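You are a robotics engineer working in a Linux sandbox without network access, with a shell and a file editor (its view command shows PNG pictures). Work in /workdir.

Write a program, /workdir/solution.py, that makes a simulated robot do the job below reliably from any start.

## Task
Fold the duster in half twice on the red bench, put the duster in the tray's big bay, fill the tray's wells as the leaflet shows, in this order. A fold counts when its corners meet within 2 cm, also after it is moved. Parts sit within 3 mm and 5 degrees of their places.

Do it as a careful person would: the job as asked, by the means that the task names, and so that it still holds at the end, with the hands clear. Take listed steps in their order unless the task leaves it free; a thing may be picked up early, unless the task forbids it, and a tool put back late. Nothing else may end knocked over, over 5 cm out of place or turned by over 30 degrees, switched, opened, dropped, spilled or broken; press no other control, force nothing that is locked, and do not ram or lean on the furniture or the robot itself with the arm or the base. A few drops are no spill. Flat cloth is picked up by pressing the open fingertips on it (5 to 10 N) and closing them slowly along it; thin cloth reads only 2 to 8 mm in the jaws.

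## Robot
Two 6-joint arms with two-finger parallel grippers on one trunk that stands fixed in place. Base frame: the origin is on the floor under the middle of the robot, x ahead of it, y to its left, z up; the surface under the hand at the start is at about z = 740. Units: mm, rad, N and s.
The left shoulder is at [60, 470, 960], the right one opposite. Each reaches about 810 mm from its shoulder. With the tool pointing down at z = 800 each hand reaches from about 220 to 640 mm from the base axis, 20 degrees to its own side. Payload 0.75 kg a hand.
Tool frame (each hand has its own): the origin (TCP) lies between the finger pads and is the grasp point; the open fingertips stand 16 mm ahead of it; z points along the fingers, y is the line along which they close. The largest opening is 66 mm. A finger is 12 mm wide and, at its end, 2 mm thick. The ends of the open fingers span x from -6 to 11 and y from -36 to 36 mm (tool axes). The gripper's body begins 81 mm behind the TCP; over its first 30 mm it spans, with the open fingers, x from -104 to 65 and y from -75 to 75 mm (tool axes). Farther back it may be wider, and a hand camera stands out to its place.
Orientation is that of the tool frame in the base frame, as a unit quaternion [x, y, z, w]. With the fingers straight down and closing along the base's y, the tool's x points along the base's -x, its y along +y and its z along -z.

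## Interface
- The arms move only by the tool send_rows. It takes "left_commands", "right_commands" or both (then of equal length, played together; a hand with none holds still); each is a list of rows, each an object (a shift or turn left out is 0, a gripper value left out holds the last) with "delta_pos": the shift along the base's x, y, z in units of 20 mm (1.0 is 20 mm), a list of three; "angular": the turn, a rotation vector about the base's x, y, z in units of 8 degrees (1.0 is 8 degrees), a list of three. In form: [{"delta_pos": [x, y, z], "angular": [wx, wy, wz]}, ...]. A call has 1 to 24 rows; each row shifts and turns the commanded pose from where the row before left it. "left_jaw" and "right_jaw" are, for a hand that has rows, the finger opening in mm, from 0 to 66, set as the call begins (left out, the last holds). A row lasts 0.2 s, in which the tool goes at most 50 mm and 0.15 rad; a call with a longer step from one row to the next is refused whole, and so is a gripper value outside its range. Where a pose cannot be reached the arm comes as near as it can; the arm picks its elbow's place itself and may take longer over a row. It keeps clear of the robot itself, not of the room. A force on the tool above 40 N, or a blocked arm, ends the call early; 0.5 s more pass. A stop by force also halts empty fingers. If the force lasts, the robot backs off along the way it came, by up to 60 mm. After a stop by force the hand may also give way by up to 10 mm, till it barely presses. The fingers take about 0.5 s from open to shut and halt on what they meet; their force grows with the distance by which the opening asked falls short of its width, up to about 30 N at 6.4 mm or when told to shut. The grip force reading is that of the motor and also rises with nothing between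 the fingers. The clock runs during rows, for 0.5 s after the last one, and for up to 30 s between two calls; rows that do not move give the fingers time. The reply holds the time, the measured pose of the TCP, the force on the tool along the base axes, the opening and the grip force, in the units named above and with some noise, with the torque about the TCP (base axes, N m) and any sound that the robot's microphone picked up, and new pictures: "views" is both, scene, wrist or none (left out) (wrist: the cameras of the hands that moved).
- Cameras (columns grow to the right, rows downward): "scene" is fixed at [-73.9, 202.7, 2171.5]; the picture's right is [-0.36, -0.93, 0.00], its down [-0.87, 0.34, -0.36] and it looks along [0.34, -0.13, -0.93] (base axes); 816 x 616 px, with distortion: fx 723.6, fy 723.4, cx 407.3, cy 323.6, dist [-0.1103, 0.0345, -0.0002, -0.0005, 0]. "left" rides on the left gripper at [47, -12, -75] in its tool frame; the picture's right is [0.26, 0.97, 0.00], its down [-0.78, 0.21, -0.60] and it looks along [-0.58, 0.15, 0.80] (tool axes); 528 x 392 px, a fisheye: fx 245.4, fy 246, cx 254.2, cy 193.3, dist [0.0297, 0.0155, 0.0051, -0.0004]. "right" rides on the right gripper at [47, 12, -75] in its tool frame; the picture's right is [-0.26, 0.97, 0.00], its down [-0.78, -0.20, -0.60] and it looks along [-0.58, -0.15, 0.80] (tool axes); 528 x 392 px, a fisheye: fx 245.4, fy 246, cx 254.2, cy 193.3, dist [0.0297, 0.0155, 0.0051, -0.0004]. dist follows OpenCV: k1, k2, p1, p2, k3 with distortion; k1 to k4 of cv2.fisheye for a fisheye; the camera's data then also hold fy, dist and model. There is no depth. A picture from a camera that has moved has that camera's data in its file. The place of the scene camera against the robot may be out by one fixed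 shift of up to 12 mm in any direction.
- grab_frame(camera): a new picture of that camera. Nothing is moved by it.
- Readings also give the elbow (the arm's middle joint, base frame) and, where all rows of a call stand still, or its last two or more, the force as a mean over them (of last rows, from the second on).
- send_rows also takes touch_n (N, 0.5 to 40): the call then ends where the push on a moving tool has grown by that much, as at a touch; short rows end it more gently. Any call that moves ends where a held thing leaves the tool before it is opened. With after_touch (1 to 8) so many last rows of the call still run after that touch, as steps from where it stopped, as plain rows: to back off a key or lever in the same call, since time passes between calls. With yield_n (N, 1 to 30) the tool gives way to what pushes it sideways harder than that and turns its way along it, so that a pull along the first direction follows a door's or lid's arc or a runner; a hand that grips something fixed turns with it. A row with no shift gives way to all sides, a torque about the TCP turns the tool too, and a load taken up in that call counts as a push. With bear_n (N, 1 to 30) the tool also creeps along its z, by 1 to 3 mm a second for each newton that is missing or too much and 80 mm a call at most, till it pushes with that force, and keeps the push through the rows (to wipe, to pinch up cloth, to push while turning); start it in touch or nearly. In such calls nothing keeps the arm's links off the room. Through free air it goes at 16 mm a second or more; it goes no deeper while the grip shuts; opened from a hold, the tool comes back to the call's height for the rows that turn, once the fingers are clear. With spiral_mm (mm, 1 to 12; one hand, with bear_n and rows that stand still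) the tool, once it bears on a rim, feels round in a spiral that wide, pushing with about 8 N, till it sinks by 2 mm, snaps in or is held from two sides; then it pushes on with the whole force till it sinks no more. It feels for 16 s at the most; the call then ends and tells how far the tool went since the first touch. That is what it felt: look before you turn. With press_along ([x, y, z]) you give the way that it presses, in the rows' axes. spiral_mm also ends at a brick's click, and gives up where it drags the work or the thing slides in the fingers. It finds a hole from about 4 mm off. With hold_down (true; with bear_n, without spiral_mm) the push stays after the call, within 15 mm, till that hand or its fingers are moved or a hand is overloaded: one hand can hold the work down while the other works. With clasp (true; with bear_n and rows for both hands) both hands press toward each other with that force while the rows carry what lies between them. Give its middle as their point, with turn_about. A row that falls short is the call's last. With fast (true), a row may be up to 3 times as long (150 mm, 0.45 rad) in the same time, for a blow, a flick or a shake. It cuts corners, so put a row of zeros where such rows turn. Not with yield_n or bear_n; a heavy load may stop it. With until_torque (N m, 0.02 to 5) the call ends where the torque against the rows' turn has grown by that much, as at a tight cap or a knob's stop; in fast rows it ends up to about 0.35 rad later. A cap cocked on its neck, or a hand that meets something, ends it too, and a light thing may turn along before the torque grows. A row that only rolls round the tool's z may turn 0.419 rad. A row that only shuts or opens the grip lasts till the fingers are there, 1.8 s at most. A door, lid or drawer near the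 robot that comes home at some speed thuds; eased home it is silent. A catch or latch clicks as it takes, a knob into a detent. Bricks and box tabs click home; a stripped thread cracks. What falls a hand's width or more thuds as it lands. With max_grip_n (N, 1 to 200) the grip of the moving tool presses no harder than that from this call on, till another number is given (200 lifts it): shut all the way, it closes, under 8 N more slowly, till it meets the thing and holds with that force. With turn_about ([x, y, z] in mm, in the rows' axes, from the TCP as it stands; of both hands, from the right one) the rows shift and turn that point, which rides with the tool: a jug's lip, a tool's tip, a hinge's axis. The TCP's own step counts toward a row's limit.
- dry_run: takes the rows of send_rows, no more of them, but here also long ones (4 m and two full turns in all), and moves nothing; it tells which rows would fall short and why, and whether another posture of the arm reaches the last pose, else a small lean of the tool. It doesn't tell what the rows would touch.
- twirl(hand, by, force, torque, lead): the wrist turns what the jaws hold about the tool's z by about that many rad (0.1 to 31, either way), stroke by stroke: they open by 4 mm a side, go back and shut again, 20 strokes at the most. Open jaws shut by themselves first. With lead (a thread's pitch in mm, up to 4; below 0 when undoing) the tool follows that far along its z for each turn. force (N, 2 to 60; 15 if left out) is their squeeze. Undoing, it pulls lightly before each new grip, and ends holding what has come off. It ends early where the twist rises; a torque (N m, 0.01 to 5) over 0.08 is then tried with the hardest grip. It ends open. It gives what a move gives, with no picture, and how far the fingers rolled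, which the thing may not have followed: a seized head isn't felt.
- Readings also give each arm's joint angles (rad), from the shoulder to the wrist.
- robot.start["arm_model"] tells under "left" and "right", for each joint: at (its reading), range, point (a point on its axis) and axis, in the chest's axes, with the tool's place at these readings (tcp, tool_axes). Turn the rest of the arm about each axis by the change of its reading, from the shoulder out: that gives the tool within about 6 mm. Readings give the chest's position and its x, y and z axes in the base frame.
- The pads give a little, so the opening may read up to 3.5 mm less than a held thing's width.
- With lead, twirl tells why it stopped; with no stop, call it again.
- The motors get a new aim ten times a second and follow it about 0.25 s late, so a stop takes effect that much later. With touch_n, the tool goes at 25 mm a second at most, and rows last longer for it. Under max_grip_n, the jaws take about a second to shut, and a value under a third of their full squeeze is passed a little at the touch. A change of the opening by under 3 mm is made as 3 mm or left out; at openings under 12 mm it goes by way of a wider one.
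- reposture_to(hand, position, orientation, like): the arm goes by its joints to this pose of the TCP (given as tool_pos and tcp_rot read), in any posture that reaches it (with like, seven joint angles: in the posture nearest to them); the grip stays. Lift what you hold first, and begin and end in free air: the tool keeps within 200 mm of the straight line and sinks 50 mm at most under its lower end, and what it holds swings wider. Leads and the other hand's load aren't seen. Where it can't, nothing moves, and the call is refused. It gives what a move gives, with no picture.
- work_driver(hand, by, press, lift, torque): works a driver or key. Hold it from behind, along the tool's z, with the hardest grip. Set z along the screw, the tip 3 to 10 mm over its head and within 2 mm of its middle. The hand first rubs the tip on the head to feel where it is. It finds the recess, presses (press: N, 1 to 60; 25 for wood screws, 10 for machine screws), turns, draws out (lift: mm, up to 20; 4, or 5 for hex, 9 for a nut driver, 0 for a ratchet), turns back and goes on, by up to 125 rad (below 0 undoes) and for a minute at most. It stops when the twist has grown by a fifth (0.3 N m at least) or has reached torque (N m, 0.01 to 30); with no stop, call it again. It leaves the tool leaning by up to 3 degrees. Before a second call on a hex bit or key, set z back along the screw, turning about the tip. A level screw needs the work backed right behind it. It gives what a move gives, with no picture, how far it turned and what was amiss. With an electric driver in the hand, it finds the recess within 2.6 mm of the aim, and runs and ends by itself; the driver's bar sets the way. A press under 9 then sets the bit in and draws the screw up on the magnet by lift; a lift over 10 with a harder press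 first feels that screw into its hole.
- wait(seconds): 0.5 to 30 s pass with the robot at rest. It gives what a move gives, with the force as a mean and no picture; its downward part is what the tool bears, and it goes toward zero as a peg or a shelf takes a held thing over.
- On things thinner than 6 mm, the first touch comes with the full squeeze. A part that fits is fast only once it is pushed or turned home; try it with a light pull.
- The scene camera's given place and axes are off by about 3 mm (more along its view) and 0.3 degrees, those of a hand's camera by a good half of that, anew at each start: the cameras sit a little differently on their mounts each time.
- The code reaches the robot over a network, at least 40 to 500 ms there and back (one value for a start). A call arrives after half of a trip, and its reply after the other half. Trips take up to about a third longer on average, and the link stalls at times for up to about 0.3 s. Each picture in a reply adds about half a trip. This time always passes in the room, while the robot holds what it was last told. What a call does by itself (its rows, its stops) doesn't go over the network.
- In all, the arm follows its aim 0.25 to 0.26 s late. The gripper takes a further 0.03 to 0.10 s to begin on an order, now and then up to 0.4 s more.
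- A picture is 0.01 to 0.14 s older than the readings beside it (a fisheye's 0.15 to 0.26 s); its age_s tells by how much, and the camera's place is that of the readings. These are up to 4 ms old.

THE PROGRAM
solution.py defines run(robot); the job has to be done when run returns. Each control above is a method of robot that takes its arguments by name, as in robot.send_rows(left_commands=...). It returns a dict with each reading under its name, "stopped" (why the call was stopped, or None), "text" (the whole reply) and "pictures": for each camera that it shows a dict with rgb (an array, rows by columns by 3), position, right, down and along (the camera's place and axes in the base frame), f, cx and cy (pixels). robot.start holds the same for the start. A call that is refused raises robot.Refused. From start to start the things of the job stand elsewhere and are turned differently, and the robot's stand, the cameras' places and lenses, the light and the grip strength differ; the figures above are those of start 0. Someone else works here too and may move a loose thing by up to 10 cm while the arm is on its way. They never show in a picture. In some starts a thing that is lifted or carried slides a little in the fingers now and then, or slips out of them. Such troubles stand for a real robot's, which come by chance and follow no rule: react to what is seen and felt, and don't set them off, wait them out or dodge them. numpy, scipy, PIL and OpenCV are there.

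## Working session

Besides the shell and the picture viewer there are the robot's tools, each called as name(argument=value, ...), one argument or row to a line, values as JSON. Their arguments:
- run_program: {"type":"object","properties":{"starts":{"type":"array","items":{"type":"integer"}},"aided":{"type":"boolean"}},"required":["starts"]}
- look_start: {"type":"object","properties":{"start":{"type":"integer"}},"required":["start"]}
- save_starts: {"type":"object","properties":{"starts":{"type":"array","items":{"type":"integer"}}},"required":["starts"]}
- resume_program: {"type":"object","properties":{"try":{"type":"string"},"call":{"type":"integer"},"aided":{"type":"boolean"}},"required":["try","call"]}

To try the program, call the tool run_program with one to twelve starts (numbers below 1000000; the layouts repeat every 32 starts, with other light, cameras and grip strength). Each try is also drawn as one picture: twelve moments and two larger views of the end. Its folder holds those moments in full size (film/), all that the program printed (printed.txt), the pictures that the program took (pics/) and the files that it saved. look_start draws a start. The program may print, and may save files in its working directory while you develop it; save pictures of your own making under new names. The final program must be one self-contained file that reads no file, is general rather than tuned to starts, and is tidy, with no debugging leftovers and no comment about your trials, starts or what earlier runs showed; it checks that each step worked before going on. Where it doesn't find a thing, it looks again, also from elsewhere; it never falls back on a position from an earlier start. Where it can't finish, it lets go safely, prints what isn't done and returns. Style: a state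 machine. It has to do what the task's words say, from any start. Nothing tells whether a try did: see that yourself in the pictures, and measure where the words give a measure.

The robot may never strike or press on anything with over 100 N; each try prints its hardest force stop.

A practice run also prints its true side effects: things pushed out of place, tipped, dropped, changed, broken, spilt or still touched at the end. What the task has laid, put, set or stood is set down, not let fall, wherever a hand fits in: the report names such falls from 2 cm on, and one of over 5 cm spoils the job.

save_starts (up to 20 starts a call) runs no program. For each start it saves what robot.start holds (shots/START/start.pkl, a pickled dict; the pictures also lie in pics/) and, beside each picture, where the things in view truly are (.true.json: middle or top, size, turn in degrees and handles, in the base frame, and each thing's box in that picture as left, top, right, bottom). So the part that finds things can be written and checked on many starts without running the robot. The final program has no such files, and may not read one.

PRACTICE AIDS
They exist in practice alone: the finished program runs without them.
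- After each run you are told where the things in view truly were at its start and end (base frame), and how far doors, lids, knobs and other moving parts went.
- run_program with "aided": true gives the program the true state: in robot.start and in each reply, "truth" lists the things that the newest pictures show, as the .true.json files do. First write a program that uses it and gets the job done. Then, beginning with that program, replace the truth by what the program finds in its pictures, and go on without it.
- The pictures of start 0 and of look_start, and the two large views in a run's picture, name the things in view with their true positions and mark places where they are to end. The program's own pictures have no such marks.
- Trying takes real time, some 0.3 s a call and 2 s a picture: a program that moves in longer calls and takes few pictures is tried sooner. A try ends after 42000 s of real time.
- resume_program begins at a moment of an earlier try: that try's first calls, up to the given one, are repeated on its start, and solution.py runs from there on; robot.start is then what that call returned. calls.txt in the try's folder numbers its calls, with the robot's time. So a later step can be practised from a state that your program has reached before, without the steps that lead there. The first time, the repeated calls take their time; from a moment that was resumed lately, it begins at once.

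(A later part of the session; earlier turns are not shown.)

```bash
cd /workdir/dev; cat src/00_head.py src/30_world.py; cat devtail.py exp31.py; cat r13.py; cat show.sh
```

```text
"""Pack the wood care kit: spread and fold the duster, stow it, then fill the tray's wells.

Lengths are in mm and angles in rad. Places are given in the base frame; each arm is
calibrated against the bench and the tray, so that its true pose is known.
"""
import collections
import copy
import itertools
from dataclasses import dataclass

import cv2
import numpy as np
from scipy import ndimage
from scipy.optimize import least_squares
from scipy.spatial.transform import Rotation

BENCH_Z = 740.0
BENCH_SIZE = (700.0, 1300.0)
TRAY_SIZE = (356.0, 232.0)
TRAY_RIM_Z = BENCH_Z + 32
TRAY_PLATE_Z = BENCH_Z + 24
TRAY_FLOOR_Z = BENCH_Z + 8
WELL_DEPTH = TRAY_PLATE_Z - TRAY_FLOOR_Z
BIG_BAY = (63.0, 0.0, 214.0, 216.0)     # middle and size in the tray's frame
WELL_BAY = (-111.0, 0.0, 118.0, 216.0)

# The leaflet's plan in the order of its steps: middle and size of each part's well.
WELLS = {
    "beeswax tin": (-80.0, 0.0, 50.0),
    "soap bottle": (-80.0, -68.0, 38.0),
    "oil bottle": (-80.0, 68.0, 38.0),
    "cork rubber": (-145.0, -66.0, 32.0, 48.0),
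    "cream filler stick": (-145.0, -6.0, 20.0, 20.0),
    "red filler stick": (-145.0, 37.0, 20.0, 20.0),
    "black filler stick": (-145.0, 80.0, 20.0, 20.0),
}

HANDS = ("left", "right")
LEFT_SHOULDER = np.array([60.0, 470.0])
OPEN = 66.0
TIP = 16.0
UP = np.array([0.0, 0.0, 1.0])
DOWN = np.diag([-1.0, 1.0, -1.0])
DEG = np.pi / 180


class Trouble(Exception):
    """A step could not be carried out."""
# ---------------------------------------------------------------- colours and edges

PAINT = np.array([100, 65, 63.5])       # the bench's colour in a standard light


def hues(rgb):
    """Log red-to-green and green-to-blue ratios, which shade leaves nearly unchanged."""
    level = np.log(np.asarray(rgb, np.float32) + 2)
    return level[..., 0] - level[..., 1], level[..., 1] - level[..., 2]


def is_bench(rgb):
    red, yellow = hues(rgb)
    return (red > 0.27) & (red < 0.62) & (abs(yellow - 0.03) < 0.17)


def is_wood(rgb):
    red, yellow = hues(rgb)
    return (red > 0.05) & (red < 0.3) & (yellow > 0.18) & (yellow < 0.58)


def camera_gain(picture):
    """The gain that gives the bench, the only large red thing in the picture, its standard colour."""
    small = cv2.blur(np.float32(picture["rgb"]), (5, 5))[::4, ::4].reshape(-1, 3)
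    small = small[small.sum(1) > 0.3 * np.percentile(small.sum(1), 75)]
    red, yellow = hues(small)
    redness = red - 1.4 * yellow
    return PAINT / np.median(small[abs(redness - np.percentile(redness, 96.5)) < 0.1], axis=0)


def balanced(view):
    """The picture in the colours of a standard light, taken from the bench's paint."""
    rgb = np.float32(view.rgb * view.gain)
    small = cv2.blur(rgb, (3, 3))[::4, ::4]
    paint = small[is_bench(small) & (view.clear[::4, ::4] > 0) & (small[..., 0] > 45)]
    if len(paint) < 150:
        return rgb
    gain = PAINT / np.median(paint, axis=0)
    level = gain.mean()
    return rgb * np.float32(np.clip(gain / level, 0.9, 1.1) * np.clip(level, 0.7, 1.45))


def line_edge(a, b, normal, count, trim):
    """Samples of a straight edge: point, direction, and normal toward the brighter side."""
    a, b = np.asarray(a, float), np.asarray(b, float)
    way = unit(b - a)
    points = np.linspace(a + way * trim, b - way * trim, count)
    return np.stack([points, np.tile(way, (count, 1)), np.tile(normal, (count, 1))], 1)


def rectangle_edges(x, y, length, width, z, count, trim, outward=1):
    corners = np.array([(1, -1, 0), (1, 1, 0), (-1, 1, 0), (-1, -1, 0)]) * [length / 2, width / 2, 0]
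    return np.concatenate([
        line_edge(corners[i] + [x, y, z], corners[(i + 1) % 4] + [x, y, z],
                  along(i * np.pi / 2) * outward, count, trim) for i in range(4)])


def circle_edges(x, y, diameter, z, count):
    normals = np.array([along(a) for a in np.arange(count) * 2 * np.pi / count])
    return np.stack([normals * diameter / 2 + [x, y, z], np.cross(UP, normals), normals], 1)


def well_edges(count):
    return np.concatenate([circle_edges(*well, TRAY_PLATE_Z, 5 * count) if len(well) == 3
                           else rectangle_edges(*well, TRAY_PLATE_Z, count, 3) for well in WELLS.values()])


BENCH_EDGES = rectangle_edges(0, 0, *BENCH_SIZE, BENCH_Z, 70, 10, outward=-1)
TRAY_OUTER_EDGES = rectangle_edges(0, 0, *TRAY_SIZE, TRAY_RIM_Z, 20, 8, outward=-1)
TRAY_INNER_EDGES = np.concatenate([well_edges(5)] + [rectangle_edges(*bay, TRAY_RIM_Z, 14, 8)
                                                     for bay in (BIG_BAY, WELL_BAY)])


def snap(view, image, edges, reach, least):
    """Find, within reach pixels of each edge sample, where the image rises along its normal
    (or, in a colour image, changes).

    Returns which samples were found, and their pixels and image normals.
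    """
    start = view.project(edges[:, 0])
    way = unit(view.project(edges[:, 0] + edges[:, 1]) - start)
    normal = np.c_[way[:, 1], -way[:, 0]]
    normal *= np.sign((normal * (view.project(edges[:, 0] + edges[:, 2]) - start)).sum(1))[:, None]
    steps = np.arange(-reach - 1.5, reach + 1.6, 0.5)
    line = start[:, None] + normal[:, None] * steps[:, None]
    profile = sum(sample(image, line + k * way[:, None], cv2.INTER_CUBIC) for k in (-1.2, 0, 1.2)) / 3
    clear = sample(view.clear, line, cv2.INTER_NEAREST)[:, 2:-2]
    rise, steps = profile[:, 4:] - profile[:, :-4], steps[2:-2]
    if image.ndim == 3:
        rise = norm(rise - 0.5 * rise.mean(-1, keepdims=True))
    best = np.argmax((rise * clear * np.exp(-0.5 * (steps / reach) ** 2))[:, 1:-1], 1) + 1
    each = np.arange(len(best))
    before, peak, after = rise[each, best - 1], rise[each, best], rise[each, best + 1]
    shift = steps[best] + 0.25 * np.clip(
        (before - after) / np.minimum(before - 2 * peak + after, -1e-6), -2, 2)
    found = (clear[each, best] > 0) & (clear[:, len(steps) // 2] > 0) & (peak > least)
    return found, (start + normal * shift[:, None])[found], normal[found]


def improve(blocks, x, mean, spread, scale, steps=1):
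    """Robust Gauss-Newton steps. Each block is (indices of x, residuals of these values)."""
    x = np.array(x, float)
    for _ in range(steps):
        matrix, vector = np.diag(1 / spread ** 2), (x - mean) / spread ** 2
        for indices, residuals in blocks:
            now = residuals(x[indices])
            slopes = np.array([(residuals(x[indices] + step) - now) / step.sum()
                               for step in np.diag(spread[indices] * 1e-3)])
            weighted = slopes / (1 + (now / scale) ** 2)
            matrix[np.ix_(indices, indices)] += weighted @ slopes.T
            vector[indices] += weighted @ now
        x -= np.linalg.solve(matrix, vector)
    return x


# ---------------------------------------------------------------- bench, tray and calibration

class Grid:
    """A level raster over the bench; rows run along x and columns along y."""

    def __init__(self, xs, ys, step):
        self.origin, self.step = np.array([xs[0], ys[0]], float), step
        self.xy = np.stack(np.meshgrid(np.arange(*xs, step), np.arange(*ys, step), indexing="ij"), -1)

    def points(self, z):
        return np.dstack([self.xy, np.full(self.xy.shape[:2], z)])

    def cell(self, points):
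        """(column, row) of points, as pixels of an image on this grid."""
        return ((np.asarray(points)[..., :2] - self.origin) / self.step)[..., ::-1]

    def place(self, cells):
        return self.origin + np.asarray(cells, float)[..., ::-1] * self.step


def match_shape(grid, evidence, shape, radius, yaws):
    """The best score and place (x, y, yaw) of a weight pattern shape(local points)."""
    patch = Grid((-radius, radius + 1), (-radius, radius + 1), grid.step).points(0)
    best = -np.inf, None
    for yaw in yaws:
        weights = shape(patch @ rot_z(yaw)).astype(np.float32)
        scores = cv2.filter2D(evidence.astype(np.float32), -1, weights / abs(weights).sum(),
                              borderType=cv2.BORDER_CONSTANT)
        _, score, _, cell = cv2.minMaxLoc(scores)
        if score > best[0]:
            best = score, np.array([*grid.place(cell), yaw])
    return best


def outside_by(points, x, y, *size):
    """How far points lie outside a circle or a rectangle; negative inside."""
    if len(size) == 1:
        return norm(points[..., :2] - [x, y]) - size[0] / 2
    return (abs(points[..., :2] - [x, y]) - np.array(size) / 2).max(-1)


def colour_evidence(views, points, test):
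    """Between 1 where all views show the colour at these points and -1 where none does."""
    seen = [view.sees(points) for view in views]
    votes = sum((2.0 * test(view.sample(cv2.blur(balanced(view), (3, 3)), points)) - 1) * sees
                for view, sees in zip(views, seen))
    return votes / np.maximum(np.sum(seen, axis=0), 1)


def find_bench(views):
    def shape(p):
        out = outside_by(p, 0, 0, *BENCH_SIZE)
        return np.where(out < 0, 0.1 + 0.9 * (out > -60), -1.0 * (out < 60))

    grid = Grid((0, 1300), (-1100, 1100), 10)
    evidence = colour_evidence(views, grid.points(BENCH_Z), is_bench)
    score, place = match_shape(grid, evidence, shape, 800, np.arange(-30, 31, 1.5) * DEG)
    return place if score > 0.25 else None


def find_tray(views):
    """The place of the tray, which lies with its wells toward the robot, or None."""
    def shape(p):
        out = outside_by(p, 0, 0, *TRAY_SIZE)
        return np.where(out < 0, 0.3 + 0.7 * (out > -24), -1.0 * (out < 24))

    grid = Grid((150, 1100), (-900, 900), 4)
    points = grid.points(TRAY_PLATE_Z - 6)
    evidence = 0.7 * colour_evidence(views, points, is_wood) - 0.3 * colour_evidence(views, points, is_bench)
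    score, place = match_shape(grid, evidence, shape, 244, np.arange(-90, 90, 2) * DEG)
    dbg("tray score", score)
    return place if score > 0.35 else None


def edge_images(view):
    """Images in which the bench's paint, the tray's wood and plain light stand out."""
    rgb = cv2.GaussianBlur(balanced(view), (0, 0), 0.7)
    light = rgb ** 1.7 / 43
    return light[..., 0] - light[..., 1], light[..., 1] - 0.48 * light[..., 0], light.mean(2)


def landmark_residuals(view, images, bench, tray, reach):
    """Match the bench's and tray's edges; gives residuals(view, bench, tray) in pixels."""
    def behind(edges, place):
        return ((to_local(place, view.position) - edges[:, 0]) * edges[:, 2]).sum(1) > 3

    def match(edges, place, image, least):
        world = edges @ rot_z(place[2]).T
        world[:, 0, :2] += place[:2]
        found, pixels, normals = snap(view, image, world, reach, least)
        return edges[found, 0], pixels, normals

    outline = TRAY_OUTER_EDGES.copy()
    outline[~behind(outline, tray), 0, 2] = BENCH_Z
    groups = [match(BENCH_EDGES[behind(BENCH_EDGES, bench)], bench, images[0], 3),
              match(outline if reach > 4 else outline[behind(outline, tray)], tray, images[1], 4)]
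    if reach <= 6:
        groups.append(match(TRAY_INNER_EDGES, tray, images[2], 6))
    on_bench, on_tray = groups[0][0], np.concatenate([g[0] for g in groups[1:]])
    pixels, normals = (np.concatenate([g[k] for g in groups]) for k in (1, 2))

    def residuals(view, bench, tray):
        points = np.r_[to_world(bench, on_bench), to_world(tray, on_tray)]
        return ((view.project(points) - pixels) * normals).sum(1)
    return residuals


ARM_SPREAD = np.r_[[1.0, 1.0, 1.0, 3.0, 2.0, 3.0], [3.0] * 3, [0.3] * 3, [2.0] * 3, [0.2] * 3]


def calibrate(rig, scene, hand_views, bench, tray):
    """Fit both arms' errors, the scene camera and the two places to all pictures at once.

    Returns the bench's and tray's places and each picture's typical miss in pixels.
    """
    x = np.r_[bench, tray, np.zeros(42)]
    mean = x.copy()
    spread = np.r_[[30, 30, 0.1] * 2, [8.0] * 3, [0.4] * 3, ARM_SPREAD, ARM_SPREAD]
    shots = [(np.r_[:12], scene.nudged, edge_images(scene))]
    for arm, view in hand_views:
        first = 12 + 18 * rig.arms.index(arm)
        shots.append((np.r_[:6, first:first + 18],
                      lambda error, arm=arm, view=view: arm.locate(view, error), edge_images(view)))
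    for reach in (36, 30, 22, 14, 9, 6, 4, 3, 2):
        blocks = []
        for indices, placed, images in shots:
            misses = landmark_residuals(placed(x[indices][6:]), images, x[:3], x[3:6],
                                        reach if len(indices) > 12 else min(reach, 10))
            blocks.append((indices, lambda v, misses=misses, placed=placed:
                           misses(placed(v[6:]), v[:3], v[3:6])))
        x = improve(blocks, x, mean, spread / max(1, reach / 6), max(0.5, reach / 5), steps=2)
    rig.scene_error = rig.scene_error + x[6:12]
    for arm, error in zip(rig.arms, (x[12:30], x[30:])):
        arm.error = error
        arm.resync()
    return x[:3], x[3:6], np.array([np.median(np.r_[abs(f(x[i])), 0]) for i, f in blocks])


# ---- development only
import pickle as _pk, traceback as _tb, time as _time, base64 as _b64, zlib as _zl
_LOG=[];_TXT=open('log.txt','w');_STATE=[]
def dbg(*a):
    with np.printoptions(precision=1,suppress=True,linewidth=200):
        _TXT.write('[%d] '%(len(_LOG)-1)+' '.join(('%.2f'%x if isinstance(x,(float,np.floating)) else str(x)) for x in a)+'\n');_TXT.flush()
_print=print
def print(*a): dbg('PRINT',*a)
def _pack(r):
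    r=dict(r);r.pop('text',None)
    r['pictures']={k:{**p,'rgb':cv2.imencode('.png',np.ascontiguousarray(p['rgb']))[1]} for k,p in r.get('pictures',{}).items()}
    return r
class _Rec:
    n=0;tt=0
    def __init__(s,robot):
        _Rec.me=s;s._r=robot;s.start=robot.start
        for c in ('left','right','scene'):
            if c not in s.start['pictures']: s.start['pictures'][c]=robot.grab_frame(camera=c)['pictures'][c];_Rec.n+=1
        s.Refused=robot.Refused;_LOG.append(('start',{},_pack(robot.start)));s.truth={};s._t(robot.start)
    def _t(s,r):
        t=r.get('truth') or []
        for x in (t['things'] if isinstance(t,dict) else t): s.truth[x['name']]=x
    def __getattr__(s,n):
        def f(**k):
            r=getattr(s._r,n)(**k);_LOG.append((n,k,_pack(r)));s._t(r);s.last=r;s.tt=r.get('t',s.tt);_Rec.n+=1
            for l in r['text'].split('\n'):
                if l and not l.startswith(('t:','left_','right_','chest','picture','truth','taken')) and 'joints allow' not in l and 'stops so far' not in l: dbg('   >>',l[:250])
            return r
        return f
def _wrap(main):
    def run(robot):
        try: main(_Rec(robot))
        except Exception: dbg(_tb.format_exc());_print(_tb.format_exc()[-100:])
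        pics=[p for l in _LOG for p in l[2]['pictures'].values()]
        for k in range(0,len(pics),40):
            _pk.dump([p['rgb'] for p in pics[k:k+40]],open('pics%d.pkl'%(k//40),'wb'))
        for k,p in enumerate(pics): p['rgb']=k
        _pk.dump((_LOG,_STATE),open('log.pkl','wb'))
    return run
def keep(*a):
    if a[0]=='rec': return rec(a[1],**a[2])
    if a[0] in('outline','truth'):
        d=_Rec.me.truth.get('duster');C=None
        if d:
            C=np.array(d['own_corners']);D=norm(C[:,None]-C)[np.triu_indices(4,1)]
            dbg('   TRUTH',a[1] if a[0]=='truth' else '',C.astype(int).tolist(),d.get('lies_open'),D[D<70].round(),{k:v for k,v in d.items() if k not in('name','centre','corners','top_z','own_corners','lies_open','box')} or '')
        if a[0]=='outline': a=('outline',a[1].points,[(k.point,k.angle) for k in a[1].corners()],C)
    if a[0]=='off' and a[1] in _Rec.me.truth:
        T=_Rec.me.truth;t=T['wooden kit tray'];dbg('   TOFF',np.array(T[a[1]]['centre'])-t['centre']-rot_z((t['yaw']+90)*DEG)@[*WELLS[a[1]][:2],-8+SHAPES[a[1]].height/2],a[2],t['yaw'],T[a[1]]['tilt'])
    if a[0]=='state': dbg('STATE',*a[1:],'call',_Rec.n,'t',round(getattr(_Rec.me,'tt',0)))
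    if a[0]=='part' and a[1] in _Rec.me.truth: t=_Rec.me.truth[a[1]];dbg('   TRUTH',t['centre'],t.get('yaw'),t.get('tilt'))
    _STATE.append((len(_LOG)-1,_Rec.n)+a)
def restore(rig,c):
    rig.scene_error=np.array(c[2])
    for a,e in zip(rig.arms,c[3:]): a.error=np.array(e);a.resync()
    return Site(np.array(c[0]),np.array(c[1]))
import json as _js
def TC(): return np.array(_Rec.me.truth['duster']['own_corners']) if 'duster' in _Rec.me.truth else np.zeros((4,3))
def rec(tag,**k): dbg('REC',_js.dumps(dict(tag=tag,C=TC().round(1).tolist(),**{a:(np.round(b,1).tolist() if isinstance(b,np.ndarray) else b) for a,b in k.items()})))

class Job3(Job):
    def peek(s,tag,**k):
        g=s.rig;F=s.outline.frame();L=g.left;d=unit(F[2]-F[0])
        for yaw,h,t,a in ((-45,60,0,25),(-70,14,25,-35)):
            p=L.eased(F[0]+along(yaw*DEG)*a+UP*h,yaw*DEG,leaning(yaw*DEG,t*DEG),tip=TIP,most=0)
            if p and room(p,OPEN,s.site.blocks())>5: travel(g,{L:p},jaws={L:OPEN});g.look(L);keep('peek',F)
        rec(tag,F=F,**k);travel(g,{L:L.rest})
    def smooth(s):
        global WIPE_HEIGHT
        WIPE_HEIGHT=int(RNG.choice([4,1]));rec('F2',h=WIPE_HEIGHT)
        return Job.smooth(s)
    def stow(s):
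        if s.tried('stow')==1: s.peek('X',box=np.array(s.outline.box()))
        return Job.stow(s)
    def check_bay(s):
        r=Job.check_bay(s);rec('near');return r
    def read_duster(s): return 'done' if s.rig.robot.tt>800 else Job.read_duster(s)
    def next_part(s): return 'done' if s.rig.robot.tt>1400 else Job.next_part(s)
def run(robot):
    global RNG
    RNG=np.random.default_rng(int(abs(robot.start['left_tool_pos'][0])*1000+robot.start['right_tool_pos'][2]*10))
    Job3(robot).work()
from r1 import *
line='';G=lambda C,o:'|'.join(f(C[k]-C[o[0]]) for k in o[1:])+f'={round(np.linalg.norm(C[:,None]-C,axis=-1).max())}'
for r in recs(sys.argv[1]):
    C=r['C'];t=r['tag']
    if t=='before':
        near=np.argsort(C[:,0])[:2];near=near[np.argsort(-C[near,1])]
        far=sorted([i for i in range(4) if i not in near],key=lambda i:-C[i,1]);o=[far[0],near[0],near[1],far[1]]
    if t=='strip': print(line);line=f"{r['s']}:{r['i']} "+f(C[o[1]]-C[o[0]])+'|'+f(C[o[2]]-C[o[3]])
    if t=='over' and 'gaps' in r: line+=' g'+f(np.array(r['gaps'])*10)
    if t=='F2': line+=' '+' '.join(f'{k}{v}' for k,v in r.items() if k not in('tag','C','s','i'))
    if t=='X': line+=f" X{r['i']} "+G(C,o)+' b'+f(r['box']);X=C
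    if t=='Xs': line+=f" v{r['v']} g{r['g']}"
    if t=='near': line+=f" N{r['i']} "+G(C,o)
print(line)
#!/bin/bash
# show.sh run start from to [exclude]
awk -F'[][]' -v a=$3 -v b=$4 '$2>=a && $2<=b' /workdir/runs/$1_start$2/log.txt | grep -v " off \[\|  tray \[\|${5:-zzzz}" | sed 's/ filler stick//; s/  */ /g; s/ call .*//' | cut -c1-${W:-130}
```

```bash
cd /workdir/dev; cat src/20_arm.py src/27_room.py; grep -n "^def \|^class " src/10_geom.py src/35_survey.py; sed -n 1,60p src/35_survey.py
```

```text
# ---------------------------------------------------------------- arms

UPPER_ARM = np.array([60.0, 0.0, 300.0])
FOREARM = 300.0
HAND_LENGTH = 199.7
JOINT_FRICTION = np.array([2.2, 14.0, 6.5, 1.0, 3.0, 3.0]) * 1e-3   # as lag behind the aim
JOINT_SOFTNESS = np.array([0, 3.27, 0.87, 3.33, 5.73, 0]) * 1e-6      # per N mm
HAND_WEIGHT, ELBOW_WEIGHT = 15.0, 3.67


class Arm:
    """Kinematics of one arm, its readings, and the error between read and true poses.

    The error holds six joint offsets, a shift and turn of the shoulder, and a shift and
    turn of the camera on its mount (mm and degrees).
    """

    def __init__(self, name, start):
        model = start["arm_model"][name]
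        self.name = name
        self.side = 1 if name == "left" else -1
        self.shoulder = np.round(start["chest position"]) + model["point"][1]
        self.signs = np.array([-self.side, 1, 1, -self.side, 1, -self.side])
        self.low, self.high = np.delete(model["range"], 2, axis=0).T
        self.error = np.zeros(18)
        self.lag = np.zeros(6)
        self.held = None
        self.gain = camera_gain(start["pictures"][name])
        self.read(start)
        self.resync()
        view = View(start["pictures"][name])
        p, axes = self.read_pose
        self.mount = (view.position - p) @ axes, axes.T @ view.axes

    def read(self, reply):
        self.read_pose = (np.array(reply[self.name + "_tool_pos"], float),
                          Rotation.from_quat(reply[self.name + "_tcp_rot"]).as_matrix())
        self.joints = np.delete(reply[self.name + "_joint angles"], 2) * self.signs
        self.gap = reply[self.name + "_finger_gap"]
        self.force = np.array(reply.get(self.name + "_mean force", reply[self.name + "_ft_force"]))
        self.p, self.axes = self.true_pose(*self.read_pose, self.joints)

    def resync(self):
        """Take the pose that the arm has come to rest in as the one it aims at."""
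        self.p, self.axes = self.true_pose(*self.read_pose, self.joints)
        self.aim = self.p, self.axes
        self.aim_joints = self.solve(*self.read_pose)
        self.command = self.offset(*self.read_pose, self.aim_joints,
                                   self.sag(self.aim_joints) + self.lag)

    def chain(self, q):
        """Elbow, wrist, TCP and the axes of the forearm's end and of the tool."""
        axes = rot_z(q[0]) @ rot_y(q[1])
        elbow = self.shoulder + axes @ UPPER_ARM
        fore = axes @ rot_y(q[2]) @ rot_z(q[3])
        wrist = elbow + fore[:, 2] * FOREARM
        tool = fore @ rot_y(q[4]) @ rot_z(q[5])
        return elbow, wrist, wrist + tool[:, 2] * HAND_LENGTH, fore, tool

    def solve(self, p, axes):
        """Joint angles for a read pose; the elbow is straight where it is too far."""
        wrist = p - axes[:, 2] * HAND_LENGTH - self.shoulder
        upper, crook = norm(UPPER_ARM), np.arctan2(UPPER_ARM[0], UPPER_ARM[2])
        cosine = (wrist @ wrist - upper ** 2 - FOREARM ** 2) / (2 * upper * FOREARM)
        bend = np.arccos(np.clip(cosine, -1, 1))
        lift = (np.arctan2(norm(wrist[:2]), wrist[2])
                - np.arctan2(FOREARM * np.sin(bend), upper + FOREARM * np.cos(bend)))
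        rest = (rot_z(heading(wrist)) @ rot_y(lift + bend)).T @ axes
        return np.array([heading(wrist), lift - crook, bend + crook, heading(rest[:, 2]),
                         np.arccos(np.clip(rest[2, 2], -1, 1)), np.arctan2(rest[2, 1], -rest[2, 0])])

    def slack(self, p, axes):
        """The least angle by which a true pose keeps the joints off their ends, and the
        elbow and the wrist from standing straight."""
        q = self.as_read(p, axes)[2]
        return min(*(q - self.low - 0.05), *(self.high - q - 0.05), (q[2] - 0.42) / 2,
                   q[4] - 0.2, 1.45 - abs(q[3]))

    def stretch(self, p, axes):
        return norm(p - axes[:, 2] * HAND_LENGTH - self.shoulder)

    def reaches(self, p, axes):
        return self.slack(p, axes) > 0.02

    def offset(self, p, axes, q, change):
        before, after = self.chain(q), self.chain(q + change)
        return p + after[2] - before[2], after[4] @ before[4].T @ axes

    def give(self, q, lever):
        """How far the joints yield to one newton that pushes the hand up, lever mm from the wrist."""
        elbow, wrist, _, fore, tool = self.chain(q)
        out, hand = along(q[0]), tool[:, 2] * lever
        moment = np.cross(hand, -UP) @ fore
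        return -JOINT_SOFTNESS * [0, out @ (wrist + hand - self.shoulder), out @ (wrist + hand - elbow),
                                  moment[2], moment[1], 0]

    def sag(self, q):
        """How far the joints' aims must lead for the arm to hang at q."""
        lead = self.give(q, 100) * HAND_WEIGHT
        lead[1] -= JOINT_SOFTNESS[1] * ELBOW_WEIGHT * along(q[0]) @ (self.chain(q)[0] - self.shoulder)
        return lead

    def true_pose(self, p, axes, q, error=None):
        error = self.error if error is None else error
        p, axes = self.offset(p, axes, q, error[:6] * DEG)
        base = turn(error[9:12] * DEG)
        return self.shoulder + error[6:9] + base @ (p - self.shoulder), base @ axes

    def as_read(self, p, axes):
        """The readings (place, axes, joints) at which the tool truly has this pose."""
        read_p, read_axes = p, axes
        for _ in range(3):
            got_p, got_axes = self.true_pose(read_p, read_axes, self.solve(read_p, read_axes))
            read_p, read_axes = read_p + p - got_p, read_axes @ got_axes.T @ axes
        read_axes = turn(turn_of(read_axes))
        return read_p, read_axes, self.solve(read_p, read_axes)

    def locate(self, view, error=None):
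        """The view of this hand's camera from where it truly was."""
        error = self.error if error is None else error
        p, axes = self.true_pose(*view.reading, error)
        view = view.placed(p + axes @ (self.mount[0] + error[12:15]),
                           axes @ turn(error[15:] * DEG) @ self.mount[1])
        view.tool = p, axes
        return view

    def view(self, picture):
        view = View(picture, self.gain)
        axes = view.axes @ self.mount[1].T
        view.reading = view.position - axes @ self.mount[0], axes, self.joints
        view.clear = finger_free(view.placed(*self.mount), self.gap)
        return self.locate(view)

    def bearing(self, p):
        return heading(p - self.shoulder)

    def eased(self, p, yaw, tilt=(0.0, 0.0, 0.0), most=60 * DEG, tip=0.0):
        """The pose with the point tip mm ahead of the TCP at p, leaning outward as little as
        it must beyond the given tilt; None where it is out of reach."""
        for lean in np.arange(0, most + 1e-6, 2.5 * DEG):
            axes = attitude(yaw, tilt + leaning(self.bearing(p), lean))
            if self.reaches(p - axes[:, 2] * tip, axes):
                return p - axes[:, 2] * tip, axes
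        return None

    def gazing(self, p, target, below=22 * DEG):
        """A pose at p whose camera has the target this far off the fingers' direction."""
        sight = np.asarray(target, float) - p
        slope = np.arctan2(norm(sight[:2]) + 47, 75 - sight[2])
        poses = (self.eased(np.array(p, float), heading(sight),
                            leaning(heading(sight), (slope - below) * share))
                 for share in (1, 0.8, 0.6, 0.4, 0))
        return next(filter(None, poses), None)

    @property
    def rest(self):
        return np.array([270.0, self.side * 490.0, 1010.0]), attitude(0)

    def spell(self, p, axes):
        """A pose as seven numbers that can be blended without passing the wrist's end."""
        bearing = self.bearing(p)
        return np.r_[p, bearing + wrap(yaw_of(axes) - bearing), tilt_of(axes)]

    def way(self, start, end, count):
        """Poses from start to end: straight, or by the joints where that would flip the wrist."""
        marks = np.linspace(self.spell(*start), self.spell(*end), count + 1)[1:]
        poses = [(mark[:3], attitude(mark[3], mark[4:])) for mark in marks]
        least = min(self.slack(*start), self.slack(*end), 0) - 0.06
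        if all(self.slack(*pose) > least for pose in poses[::2]):
            return poses
        dbg("by joints", self.name, start[0], end[0])
        joints = np.linspace(self.as_read(*start)[2], self.as_read(*end)[2], count + 1)[1:]
        return [self.true_pose(*self.chain(q)[2::2], q) for q in joints]

    def row_to(self, p, axes):
        """The row that brings the tool to a true pose, allowing for sag and friction."""
        read_p, read_axes, q = self.as_read(p, axes)
        self.lag = np.clip(self.lag + 12 * (q - self.aim_joints), -JOINT_FRICTION, JOINT_FRICTION)
        command = self.offset(read_p, read_axes, q, self.sag(q) + self.lag)
        row = np.r_[command[0] - self.command[0], turn_of(command[1] @ self.command[1].T)]
        self.aim, self.aim_joints, self.command = (p, axes), q, command
        return row


class Rig:
    """Moves the arms between true poses and takes pictures."""

    def __init__(self, robot):
        self.robot = robot
        self.left, self.right = (Arm(name, robot.start) for name in HANDS)
        self.arms = self.left, self.right
        self.scene_error = np.zeros(6)
        self.scene_gain = camera_gain(robot.start["pictures"]["scene"])
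        self.halt = None

    def other(self, arm):
        return self.left if arm is self.right else self.right

    def take(self, reply):
        for arm in self.arms:
            arm.read(reply)
        short = [key for key in reply if "out of reach" in key]
        self.halt = reply["stopped"] or (short[0] if short else None)

    def send(self, rows, jaws=None, **options):
        """Play rows (arm -> array) in as many calls as it takes; False if they were cut short."""
        for arm, gap in (jaws or {}).items():
            options[arm.name + "_jaw"] = float(np.clip(gap, 0, OPEN))
        count = len(next(iter(rows.values())))
        for part in np.array_split(np.arange(count), -(-count // 24)):
            for arm, table in rows.items():
                options[arm.name + "_commands"] = [
                    {"delta_pos": (row[:3] / 20).tolist(), "angular": (row[3:] / (8 * DEG)).tolist()}
                    for row in np.asarray(table, float)[part]]
            self.take(self.robot.send_rows(**options))
            if self.halt:
                for arm in rows:
                    arm.resync()
                return False
        return True

    def move(self, routes, speed=180.0, jaws=None, free=True, rest=1, **options):
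        """Lead arms through their waypoints (arm -> list of true poses), keeping in step.

        After a free move the arm is taken to be where it was aimed, so that the next move
        makes up for what it missed. Without free, a miss stays on as a push.
        """
        rows = {arm: [] for arm in routes}
        for leg in zip(*routes.values()):
            spans = [arm.spell(*pose) - arm.spell(*arm.aim) for arm, pose in zip(routes, leg)]
            count = int(np.ceil(max(max(norm(s[:3]) / (0.2 * speed), norm(s[3:]) / 0.125, 0.5)
                                    for s in spans)))
            for poses in zip(*[arm.way(arm.aim, pose, count) for arm, pose in zip(routes, leg)]):
                row = {arm: arm.row_to(*pose) for arm, pose in zip(routes, poses)}
                pieces = 1 + int(max(max(norm(r[:3]) / 49, norm(r[3:]) / 0.148) for r in row.values()))
                for arm in routes:
                    rows[arm] += [row[arm] / pieces] * pieces
        done = self.send({arm: table + [np.zeros(6)] * rest for arm, table in rows.items()},
                         jaws, **options)
        if free:
            for arm in routes:
                arm.resync()
        return done

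    def settle(self, poses, within=1.5, tries=3):
        """Correct arms in free air (arm -> true pose) till they are there."""
        for _ in range(tries):
            off = {arm: [pose] for arm, pose in poses.items()
                   if norm(arm.p - pose[0]) > within
                   or norm(turn_of(pose[1] @ arm.axes.T)) > within * 0.7 * DEG}
            if not off:
                return
            self.move(off)

    def grip(self, jaws, rows=3, **options):
        return self.send({arm: np.zeros((rows, 6)) for arm in jaws}, jaws, **options)

    def look(self, arm):
        return arm.view(self.robot.grab_frame(camera=arm.name)["pictures"][arm.name])

    def scene_view(self, picture):
        view = View(picture, self.scene_gain).nudged(self.scene_error)
        view.clear = arm_free(view, {arm: arm.joints for arm in self.arms})
        return view

    def overview(self):
        return self.scene_view(self.robot.grab_frame(camera="scene")["pictures"]["scene"])
# ---------------------------------------------------------------- room for the hands

@dataclass
class Block:
    """An upright obstacle: its place (x, y, yaw), its diameter or two sides, its top, and the
    middles and sizes of hollows in it."""
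    place: tuple
    size: tuple
    top: float
    hollows: tuple = ()

    def distance(self, points):
        points = to_local(self.place, points)
        return np.max([outside_by(points, 0, 0, *self.size), points[..., 2] - self.top,
                       *(-outside_by(points, *hollow) for hollow in self.hollows)], axis=0)


SHOULDER_BEAM = Block((60, 0, 0), (244, 1200), 865)
TRAVEL_Z = BENCH_Z + 160


def lattice(*spans, step):
    return box_corners(*(np.linspace(a, b, 2 + int((b - a) / step)) for a, b in spans))


# The hand behind the fingers in tool axes: rail, camera, two steps of a bracket, and wrist.
HAND_BOXES = np.array([((-35, 35), (-76, 76), (-110, -68)), ((35, 66), (-30, 30), (-110, -70)),
                       ((-104, -35), (-28, 28), (-111, -83)), ((-133, -35), (-28, 28), (-145, -111)),
                       ((-38, 38), (-38, 38), (-235, -110))])
FOREARM_RADIUS = 45.0
HAND_BODY = np.concatenate([lattice(*box, step=28) for box in HAND_BOXES])
FINGER_BODY = np.concatenate([(piece[:, None] + piece[None])[np.triu_indices(len(piece))] / 2
                              for piece in FINGER])


def hand_points(pose, gap):
    finger = FINGER_BODY + [0, gap / 2, 0]
    return pose[0] + np.r_[HAND_BODY, finger, finger * [1, -1, 1]] @ pose[1].T


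def room(pose, gap, blocks):
    """How far the hand keeps from the blocks, and its body from the bench."""
    points = hand_points(pose, gap)
    return min(points[:len(HAND_BODY), 2].min() - BENCH_Z - 5,
               SHOULDER_BEAM.distance(points).min() - 12,
               *(block.distance(points).min() for block in blocks))


def apart(poses, gap):
    """The distance between the two hands and forearms in these poses (arm -> pose)."""
    def forearm(arm):
        return arm.chain(arm.solve(*poses[arm]))[:2]

    distances = []
    for arm, other in itertools.permutations(poses):
        points = hand_points(poses[other], gap)
        own = (points - poses[arm][0]) @ poses[arm][1]
        beyond = np.maximum(HAND_BOXES[..., 0] - own[:, None], own[:, None] - HAND_BOXES[..., 1])
        distances += [(norm(np.maximum(beyond, 0)) + np.minimum(beyond.max(-1), 0)).min(),
                      segment_distance(points, *forearm(arm)).min() - FOREARM_RADIUS,
                      segment_distance(np.linspace(*forearm(other), 12), *forearm(arm)).min()
                      - 2 * FOREARM_RADIUS]
    return min(distances)


def pitched(p, yaw, pitch, tip=0.0):
    """The pose with level jaws, leaning along yaw, whose point tip mm ahead of the TCP is at p."""
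    axes = attitude(yaw, leaning(yaw, pitch))
    return np.asarray(p, float) - axes[:, 2] * tip, axes


def shifted(pose, by):
    return pose[0] + by, pose[1]


def both_shifted(poses, by):
    return {arm: shifted(pose, by) for arm, pose in poses.items()}


def best_pose(arm, p, cost, gap, blocks, tip=0.0, margin=8.0, yaws=np.arange(-180, 180, 7.5) * DEG,
              also=lambda pose: True):
    """The pose with level jaws at p of the least cost(yaw, pitch) that has reach and room."""
    choices = itertools.product(yaws, np.arange(-50, 51, 5) * DEG)
    for price, yaw, pitch in sorted((cost(*choice), *choice) for choice in choices):
        if price == np.inf:
            break
        pose = pitched(p, yaw, pitch, tip)
        if (arm.stretch(*pose) < 595 and room(pose, gap, blocks) > margin and arm.reaches(*pose)
                and also(pose)):
            return pose
    return None


def pair_poses(tips, yaws, before, blocks):
    """Poses of both hands with their fingertips at tips: as near to upright, to their yaws and
    to the poses before as reach and room allow."""
    arms = list(tips)
    yaws = {arm: arm.bearing(tips[arm]) + np.clip(wrap(yaws[arm] - arm.bearing(tips[arm])), -2.6, 2.6)
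            for arm in arms}
    weights = np.tile([1.3, 1.3, 1.2], 2)
    last = np.concatenate([tilt_of(before[arm][1]) for arm in arms])
    away = np.concatenate([leaning(heading(along(arm.bearing(tips[arm])) + unit(tips[other] - tips[arm])), 0.7)
                           for arm, other in itertools.permutations(arms)])

    def poses(values):
        axes = {arm: attitude(yaws[arm] + swing, (x, y, 0))
                for arm, (x, y, swing) in zip(arms, values.reshape(2, 3))}
        return {arm: (tips[arm] - axes[arm][:, 2] * TIP, axes[arm]) for arm in arms}

    def shortfalls(values):
        pair = poses(values)
        return np.maximum([26 - apart(pair, 22)] + [
            short for arm, pose in pair.items() for short in (
                11 - room(pose, 22, blocks), 12 - 150 * arm.slack(*pose), arm.stretch(*pose) - 588)], 0)

    for first in (last, away):
        values = least_squares(lambda v: np.r_[weights * v, 0.5 * (v - last), 0.4 * shortfalls(v)],
                               first + 0.01, diff_step=1e-4, xtol=3e-3, ftol=1e-3, max_nfev=30).x
        if shortfalls(values).max() < 7:
            return poses(values)
    raise Trouble("the hands have no room to hold the duster there")


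def aloft(arm, pose, z=TRAVEL_Z):
    """The pose raised to at least this height, drawn in toward the shoulder if it has to be."""
    p = at_height(pose[0], max(pose[0][2], z))
    for back in range(0, 90, 10):
        if arm.slack(p - along(arm.bearing(p)) * back, pose[1]) > -0.02:
            return p - along(arm.bearing(p)) * back, pose[1]
    return p, pose[1]


def travel(rig, poses, jaws=None, speed=220.0, **options):
    """Take hands to their poses (arm -> pose) over the top of what stands on the bench."""
    return rig.move({arm: [aloft(arm, arm.aim), aloft(arm, pose), pose]
                     for arm, pose in poses.items()}, speed, jaws, rest=2, **options)
src/10_geom.py:3:def rot_z(a):
src/10_geom.py:8:def rot_y(a):
src/10_geom.py:13:def turn(vector):
src/10_geom.py:17:def turn_of(matrix):
src/10_geom.py:21:def norm(v):
src/10_geom.py:25:def unit(v):
src/10_geom.py:30:def wrap(angle, period=2 * np.pi):
src/10_geom.py:34:def heading(v):
src/10_geom.py:38:def along(angle):
src/10_geom.py:42:def at_height(p, z):
src/10_geom.py:46:def attitude(yaw, tilt=(0.0, 0.0, 0.0)):
src/10_geom.py:51:def leaning(direction, angle):
src/10_geom.py:56:def tilt_of(axes):
src/10_geom.py:61:def yaw_of(axes):
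src/10_geom.py:65:def to_world(place, points):
src/10_geom.py:70:def to_local(place, points):
src/10_geom.py:74:def segment_distance(points, a, b):
src/10_geom.py:79:class View:
src/10_geom.py:139:def sample(image, pixels, mode=cv2.INTER_LINEAR):
src/35_survey.py:1:class Site:
src/35_survey.py:60:def take_views(rig, poses):
src/35_survey.py:67:def calibration_tour(rig, site):
src/35_survey.py:83:def survey(rig):
class Site:
    """Where the bench, the tray and the parts are."""

    def __init__(self, bench, tray):
        self.bench, self.tray = bench, tray
        self.parts = {}
        self.filled = []

    def with_tray(self, place):
        site = copy.copy(self)
        site.tray = place
        return site

    def on_bench(self, x, y, z=BENCH_Z):
        return to_world(self.bench, (x, y, z))

    def on_tray(self, x, y, z=TRAY_PLATE_Z):
        return to_world(self.tray, (x, y, z))

    @property
    def front(self):
        """The x of the bench's near edge."""
        return self.on_bench(-BENCH_SIZE[0] / 2, -self.bench[1])[0]

    @property
    def lane(self):
        """The y at which the duster is worked on: beside the tray, where both hands reach."""
        return max(45.0, to_world(self.tray, TRAY_OUTER_EDGES[:, 0])[:, 1].max() + DUSTER / 2 + 20)

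    @property
    def hem(self):
        """The x at which the duster's near hem is laid: on the bench and clear of the robot."""
        return max(self.front + 25, 312.0)

    @property
    def strip_y(self):
        """Where the once folded duster is laid for both hands to reach its right end."""
        return 200 - 0.4 * self.hem

    def floor(self, p):
        """The height of the surface under a place."""
        p = to_local(self.tray, p)
        if outside_by(p, *BIG_BAY) < 0:
            return TRAY_FLOOR_Z
        return TRAY_PLATE_Z if outside_by(p, 0, 0, *TRAY_SIZE) < 0 else BENCH_Z

    def tray_block(self, x, y, length, width, top):
        return Block((*self.on_tray(x, y)[:2], self.tray[2]), (length, width), top)

    def fixtures(self):
        """The tray, its plate of wells, and the space behind it, where the leaflet slopes back."""
        return [Block(self.tray, TRAY_SIZE, TRAY_RIM_Z, (BIG_BAY, WELL_BAY)),
                self.tray_block(*WELL_BAY, TRAY_PLATE_Z - 3)] + [
            self.tray_block(420 + back, 0, 400, 660, BENCH_Z + top) for back, top in ((0, 100), (25, 190), (50, 285))]

    def blocks(self, but=None):
        return self.fixtures() + [part.block() for name, part in self.parts.items() if name != but]


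def take_views(rig, poses):
```

```bash
cd /workdir/dev; python3 r13.py 055; ls /workdir/runs | tail -14; ls /workdir/runs/055_start100; cat r1.py | head -30; cat v10.py
```

```text
100:236 2,2,2|-5,18,3
100:348 0,-2,5|-8,13,1 g24,18 h-2 l27 X400 0,-1,1|-6,0,6|4,0,17=17 b161,164 v2 g4.3 N427 1,-1,1|-4,-1,6|8,-1,18=20
100:619 15,-5,25|-13,18,4 g31,15 h-2 l27 X674 9,12,0|-20,16,0|7,6,25=38 b170,178
102:240 15,3,7|-7,7,0 g43,19
102:414 7,12,3|-15,8,-6 g25,19 h-2 l27 X466 2,12,4|11,20,4|14,16,6=23 b161,163 v3 g2.2
103:220 -2,3,1|-15,8,0 g22,83 h-2 l27 X280 1,7,0|-7,6,5|12,-5,16=25 b164,166
103:556 -5,0,1|-20,10,8 g27,31 h-2 l27 X609 14,19,0|19,28,0|-3,8,10=34 b156,174 v1 g2.2 N639 -9,11,-13|-45,11,-13|-104,-22,-13=107
104:510 -1,-6,-4|-14,3,-2 g20,18 h-2 l21 X568 -1,-6,0|7,16,7|19,21,9=35 b161,170 v3 g3.9
105:209 11,0,3|-8,10,0 g24,19 h1 l21 X263 8,1,0|4,24,7|12,18,11=25 b159,172 v3 g2.2
105:424 8,-16,8|0,9,3 g24,29 h-2 l27 X477 14,-15,2|2,1,7|2,-7,12=21 b162,164 v1 g2.4 N504 15,-13,3|1,0,14|2,-8,18=22
106:193 8,-3,1|-4,4,2 g29,20 h1 l21 X244 2,-2,1|5,16,12|6,9,15=21 b166,172 v3 g7.7 N283 4,1,0|-2,19,12|-2,5,16=23
106:384 1,-7,4|12,7,3 g21,23 h1 l27 X443 3,3,0|3,5,11|-1,3,11=12 b160,165 v3 g8.6 N478 2,3,3|5,-2,17|-7,-18,15=26
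106:684 -2,-5,-3|10,11,2 g23,17 h1 l21 X736 1,-4,0|9,-6,7|9,-4,16=19 b163,165 v1 g2.3 N764 2,-4,-1|13,-6,12|12,-5,19=23
107:249 10,4,2|-13,12,4 g22,19 h-2 l27 X302 6,6,0|-9,1,2|10,4,11=21 b160,171 v3 g8.0
107:498 1,-7,19|1,5,5 g45,86 h-2 l21 X559 -2,-1,8|1,-3,13|2,-9,16=18 b162,163 v1 g2.9 N586 0,-1,9|3,-2,14|5,-8,16=19
107:672 14,-1,2|0,11,18 g22,19 h-2 l27 X725 9,3,1|-3,4,2|3,3,18=18 b161,163 v1 g2.2 N753 8,1,2|-1,2,5|5,-2,20=21
108:333 6,-1,6|-11,13,-1 g21,21 h-2 l21 X390 3,-1,1|6,23,5|16,7,20=27 b162,166 v1 g4.9 N417 4,-1,1|14,22,7|26,4,21=34
109:277 8,0,6|-4,4,5 g29,21 h1 l27 X330 4,1,0|-5,23,2|-1,21,3=24 b163,175
109:455 10,-7,0|-5,11,23 g23,21 h-2 l27 X515 3,-2,1|-10,3,-1|0,-1,10=15 b159,170 v3 g3.6
109:647 6,9,-1|6,17,-5
110:241 6,1,2|-14,14,1 g21,25 h1 l27 X293 7,3,0|-9,5,7|5,0,18=19 b159,171 v2 g2.1 N327 7,2,0|-3,-1,12|9,0,19=21
110:639 4,-5,3|6,22,22 g17,34 h-2 l21 X696 -3,0,0|1,9,0|-1,-13,19=29 b161,167 v3 g2.1
111:208 11,2,1|3,4,4 g23,33 h1 l27 X264 3,8,0|3,4,9|-5,2,8=13 b163,164 v3 g2.3 N296 1,4,0|2,-1,11|-20,-23,11=36
111:432 4,0,8|23,30,-5 g20,43 h-2 l27 X486 8,8,6|14,-11,16|5,-6,11=24 b163,163 v3 g2.3 N515 2,4,8|11,-16,14|4,-13,9=24
111:677 10,4,1|-15,2,8 g20,26 h1 l27 X732 1,3,1|16,6,4|20,0,21=29 b159,160
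054_start84
054_start87
055_start100
055_start101
055_start102
055_start103
055_start104
055_start105
055_start106
055_start107
055_start108
055_start109
055_start110
055_start111
calls.txt
film
film.png
log.pkl
log.txt
pics
pics0.pkl
pics1.pkl
pics2.pkl
pics3.pkl
pics4.pkl
pics5.pkl
pics6.pkl
printed.txt
solution.py
import sys,json,glob,numpy as np,collections,re
def recs(run):
    for d in sorted(glob.glob(f'/workdir/runs/{int(run):03d}_start*')):
        for l in open(d+'/log.txt'):
            if '] REC' in l:
                r=json.loads(l.split('REC',1)[1]);r['s']=d.split('start')[1];r['i']=int(l[1:l.index(']')]);r['C']=np.array(r['C']);yield r
f=lambda v:','.join(str(int(round(x))) for x in v)
if __name__=='__main__':
  out=collections.defaultdict(list)
  for r in recs(sys.argv[1]):
    C=r['C']
    if r['tag']=='before': near=np.argsort(C[:,0])[:2];near=near[np.argsort(-C[near,1])];m=r['margin']
    if r['tag']=='pinched':
        out[r['v']].append(f"{r['s']}:{r['i']} m{m} g{r['gaps']}".replace(', ',','))
    if r['tag']=='over': out[r['v']][-1]+=' b'+f(r['blunt'])
    if r['tag']=='F1':
        far=[i for i in range(4) if i not in near];far=sorted(far,key=lambda i:-C[i,1])
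        out[r['v']][-1]+=f" [{r['i']}] "+' | '.join(f(C[a]-C[b]) for a,b in zip(near,far))
  for v in sorted(out): print(v,*out[v],sep='\n  ')
# v10.py run tag a start[.k] : peeks
import sys
from lib import *
ims=[]
for st in sys.argv[4:]:
    st,_,k=st.partition('.');l=Log(sys.argv[1],st)
    S=[s for s in l.S if s[2]=='peek' and s[5]==sys.argv[2] and s[6]==int(sys.argv[3])]
    for s in ([S[int(k)]] if k else S):
        C=s[4];ims.append(label(fitto(l.pic(s[0])['rgb'][60:300,135:400],265,240),f'{st}:{s[0]} ={np.linalg.norm(C[:,None]-C,axis=-1).max():.0f} z{np.ptp(C[:,2]):.0f}'))
save('a.png',np.uint8(np.clip(grid(ims,6)*1.25,0,255)))
```

```bash
cd /workdir/dev; cat v9.py; cat v11.py; grep -n "^def \|^class \|    def " lib.py; cat r14.py
```

```text
import sys,json
from lib import *
ims=[[],[],[]]
for st in sys.argv[2:]:
    l=Log(sys.argv[1],st);i0=[s[0] for s in l.S if s[2]=='state' and s[3]=='stow'][0];i1=[s[0] for s in l.S if s[2]=='state' and s[3]=='check_bay'][0]
    for k,(i,c) in enumerate(((l.idx('scene',0,i0)[-1],'scene'),(l.idx('right',i0,i1)[-1],'right'),(l.idx('scene',i1)[0],'scene'))):
        m=[t for t in l.L[i][2]['truth'] if t['name']=='duster'][0]['centre']
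        ims[k].append(label(fitto(Cam(l.pic(i,c)).top(m[0]-120,m[0]+120,m[1]-120,m[1]+120,750,.8) if c=='scene' else l.pic(i,c)['rgb'][::-1,::-1][20:,80:-80],260,260),f'{st}:{i}'))
save('a.png',np.uint8(np.clip(grid(sum(ims,[]),len(ims[0]))*1.3,0,255)))
# v11.py run tags starts : hand pictures at REC tags
import sys
from lib import *
from r1 import recs
R=list(recs(sys.argv[1]));ims=[];tags=sys.argv[2].split(',')
for st in sys.argv[3:]:
    st,_,k=st.partition('.');l=Log(sys.argv[1],st)
    for t in tags:
        t,c=t.split(':');c={'l':'left','r':'right'}[c]
        i0=[r['i'] for r in R if r['s']==st and r['tag']=='strip'][int(k or 0)]
        i=[r['i'] for r in R if r['s']==st and r['tag']==t and r['i']>=i0][0];i=l.idx(c,0,i)[-1]
        ims.append(label(fitto(l.pic(i,c)['rgb'][20:320,70:470],320,240),f'{st}:{i} {t} {c[0]}'))
save('a.png',np.uint8(np.clip(grid(ims,len(tags))*1.2,0,255)))
2:def load(s):
8:def loadpic(path):
10:class Cam:
11:    def __init__(s,p):
16:    def proj(s,P):
25:    def rays(s,uv):
30:    def hit(s,uv,z):
32:    def plane(s,o,u,v,w,h,interp=cv2.INTER_CUBIC):
36:    def top(s,x0,x1,y0,y1,z,res=1.):
38:def save(n,rgb): cv2.imwrite('/workdir/tmp/'+n,np.ascontiguousarray(rgb[:,:,::-1]) if rgb.ndim==3 else rgb)
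39:def grid(ims,n):
43:def label(im,t):
47:def rundir(n,s=None):
49:class Log:
50:    def __init__(s,n,st=None):
52:    def reply(s,i):
54:    def raw(s,k):
58:    def pic(s,i,cam=None):
60:    def idx(s,cam,a=0,b=10**9): return [i for i,l in enumerate(s.L) if cam in l[2]['pictures'] and a<=i<=b]
61:def fitto(im,w,h): return cv2.resize(im,(w,h),interpolation=cv2.INTER_AREA if w<im.shape[1] else cv2.INTER_CUBIC)
62:class Off:
64:    def __init__(s,n,st,cal=None):
71:    def at(s,i):
74:    def view(s,i):
from r1 import *
rows=[];F1=[]
for run in sys.argv[1:]:
  for r in recs(run):
    C=r['C'];t=r['tag']
    if t=='before':
        near=np.argsort(C[:,0])[:2];near=near[np.argsort(-C[near,1])];stage=1
        far=sorted([i for i in range(4) if i not in near],key=lambda i:-C[i,1]);o=[far[0],near[0],near[1],far[1]];d={}
    C=C[o];r['C']=C
    if t=='strip':
        stage=2;e=np.array(d['over1']['ends']);O=d['over1']['C'];F1.append(np.r_[(e[0]-O[0])[:2],(e[1]-O[3])[:2],(C[0]-O[0])[:2],(C[3]-O[3])[:2],C[1]-C[0],C[2]-C[3],np.linalg.norm(C[0]-C[3]),np.linalg.norm(C[1]-C[2])])
    d[t+str(stage)]=r
    if t=='X':
        O,D,F=d['over2'],d['down22'],d['F22'];tip=np.array(D['tips'][0])
        print(f"{r['s']}:{r['i']} seenerr",f((O['ends']-(O['C'][0]+O['C'][1])/2)[:2]),'Amove',f((D['C'][0]-O['C'][0])[:2]),f((F['C'][0]-D['C'][0])[:2]),'tipz',f(np.array(D['tips'])[:,2]-740),'CD@tip',f(D['C'][2]-tip),f(D['C'][3]-tip),'->',f(C[2]-C[0]),f(C[3]-C[0]))
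F1=np.array(F1);np.set_printoptions(precision=1,suppress=True,linewidth=160);print('seenA seenD moveA moveD B-A C-D |AD| |BC|');print(np.median(F1,0));print(F1.std(0))
```

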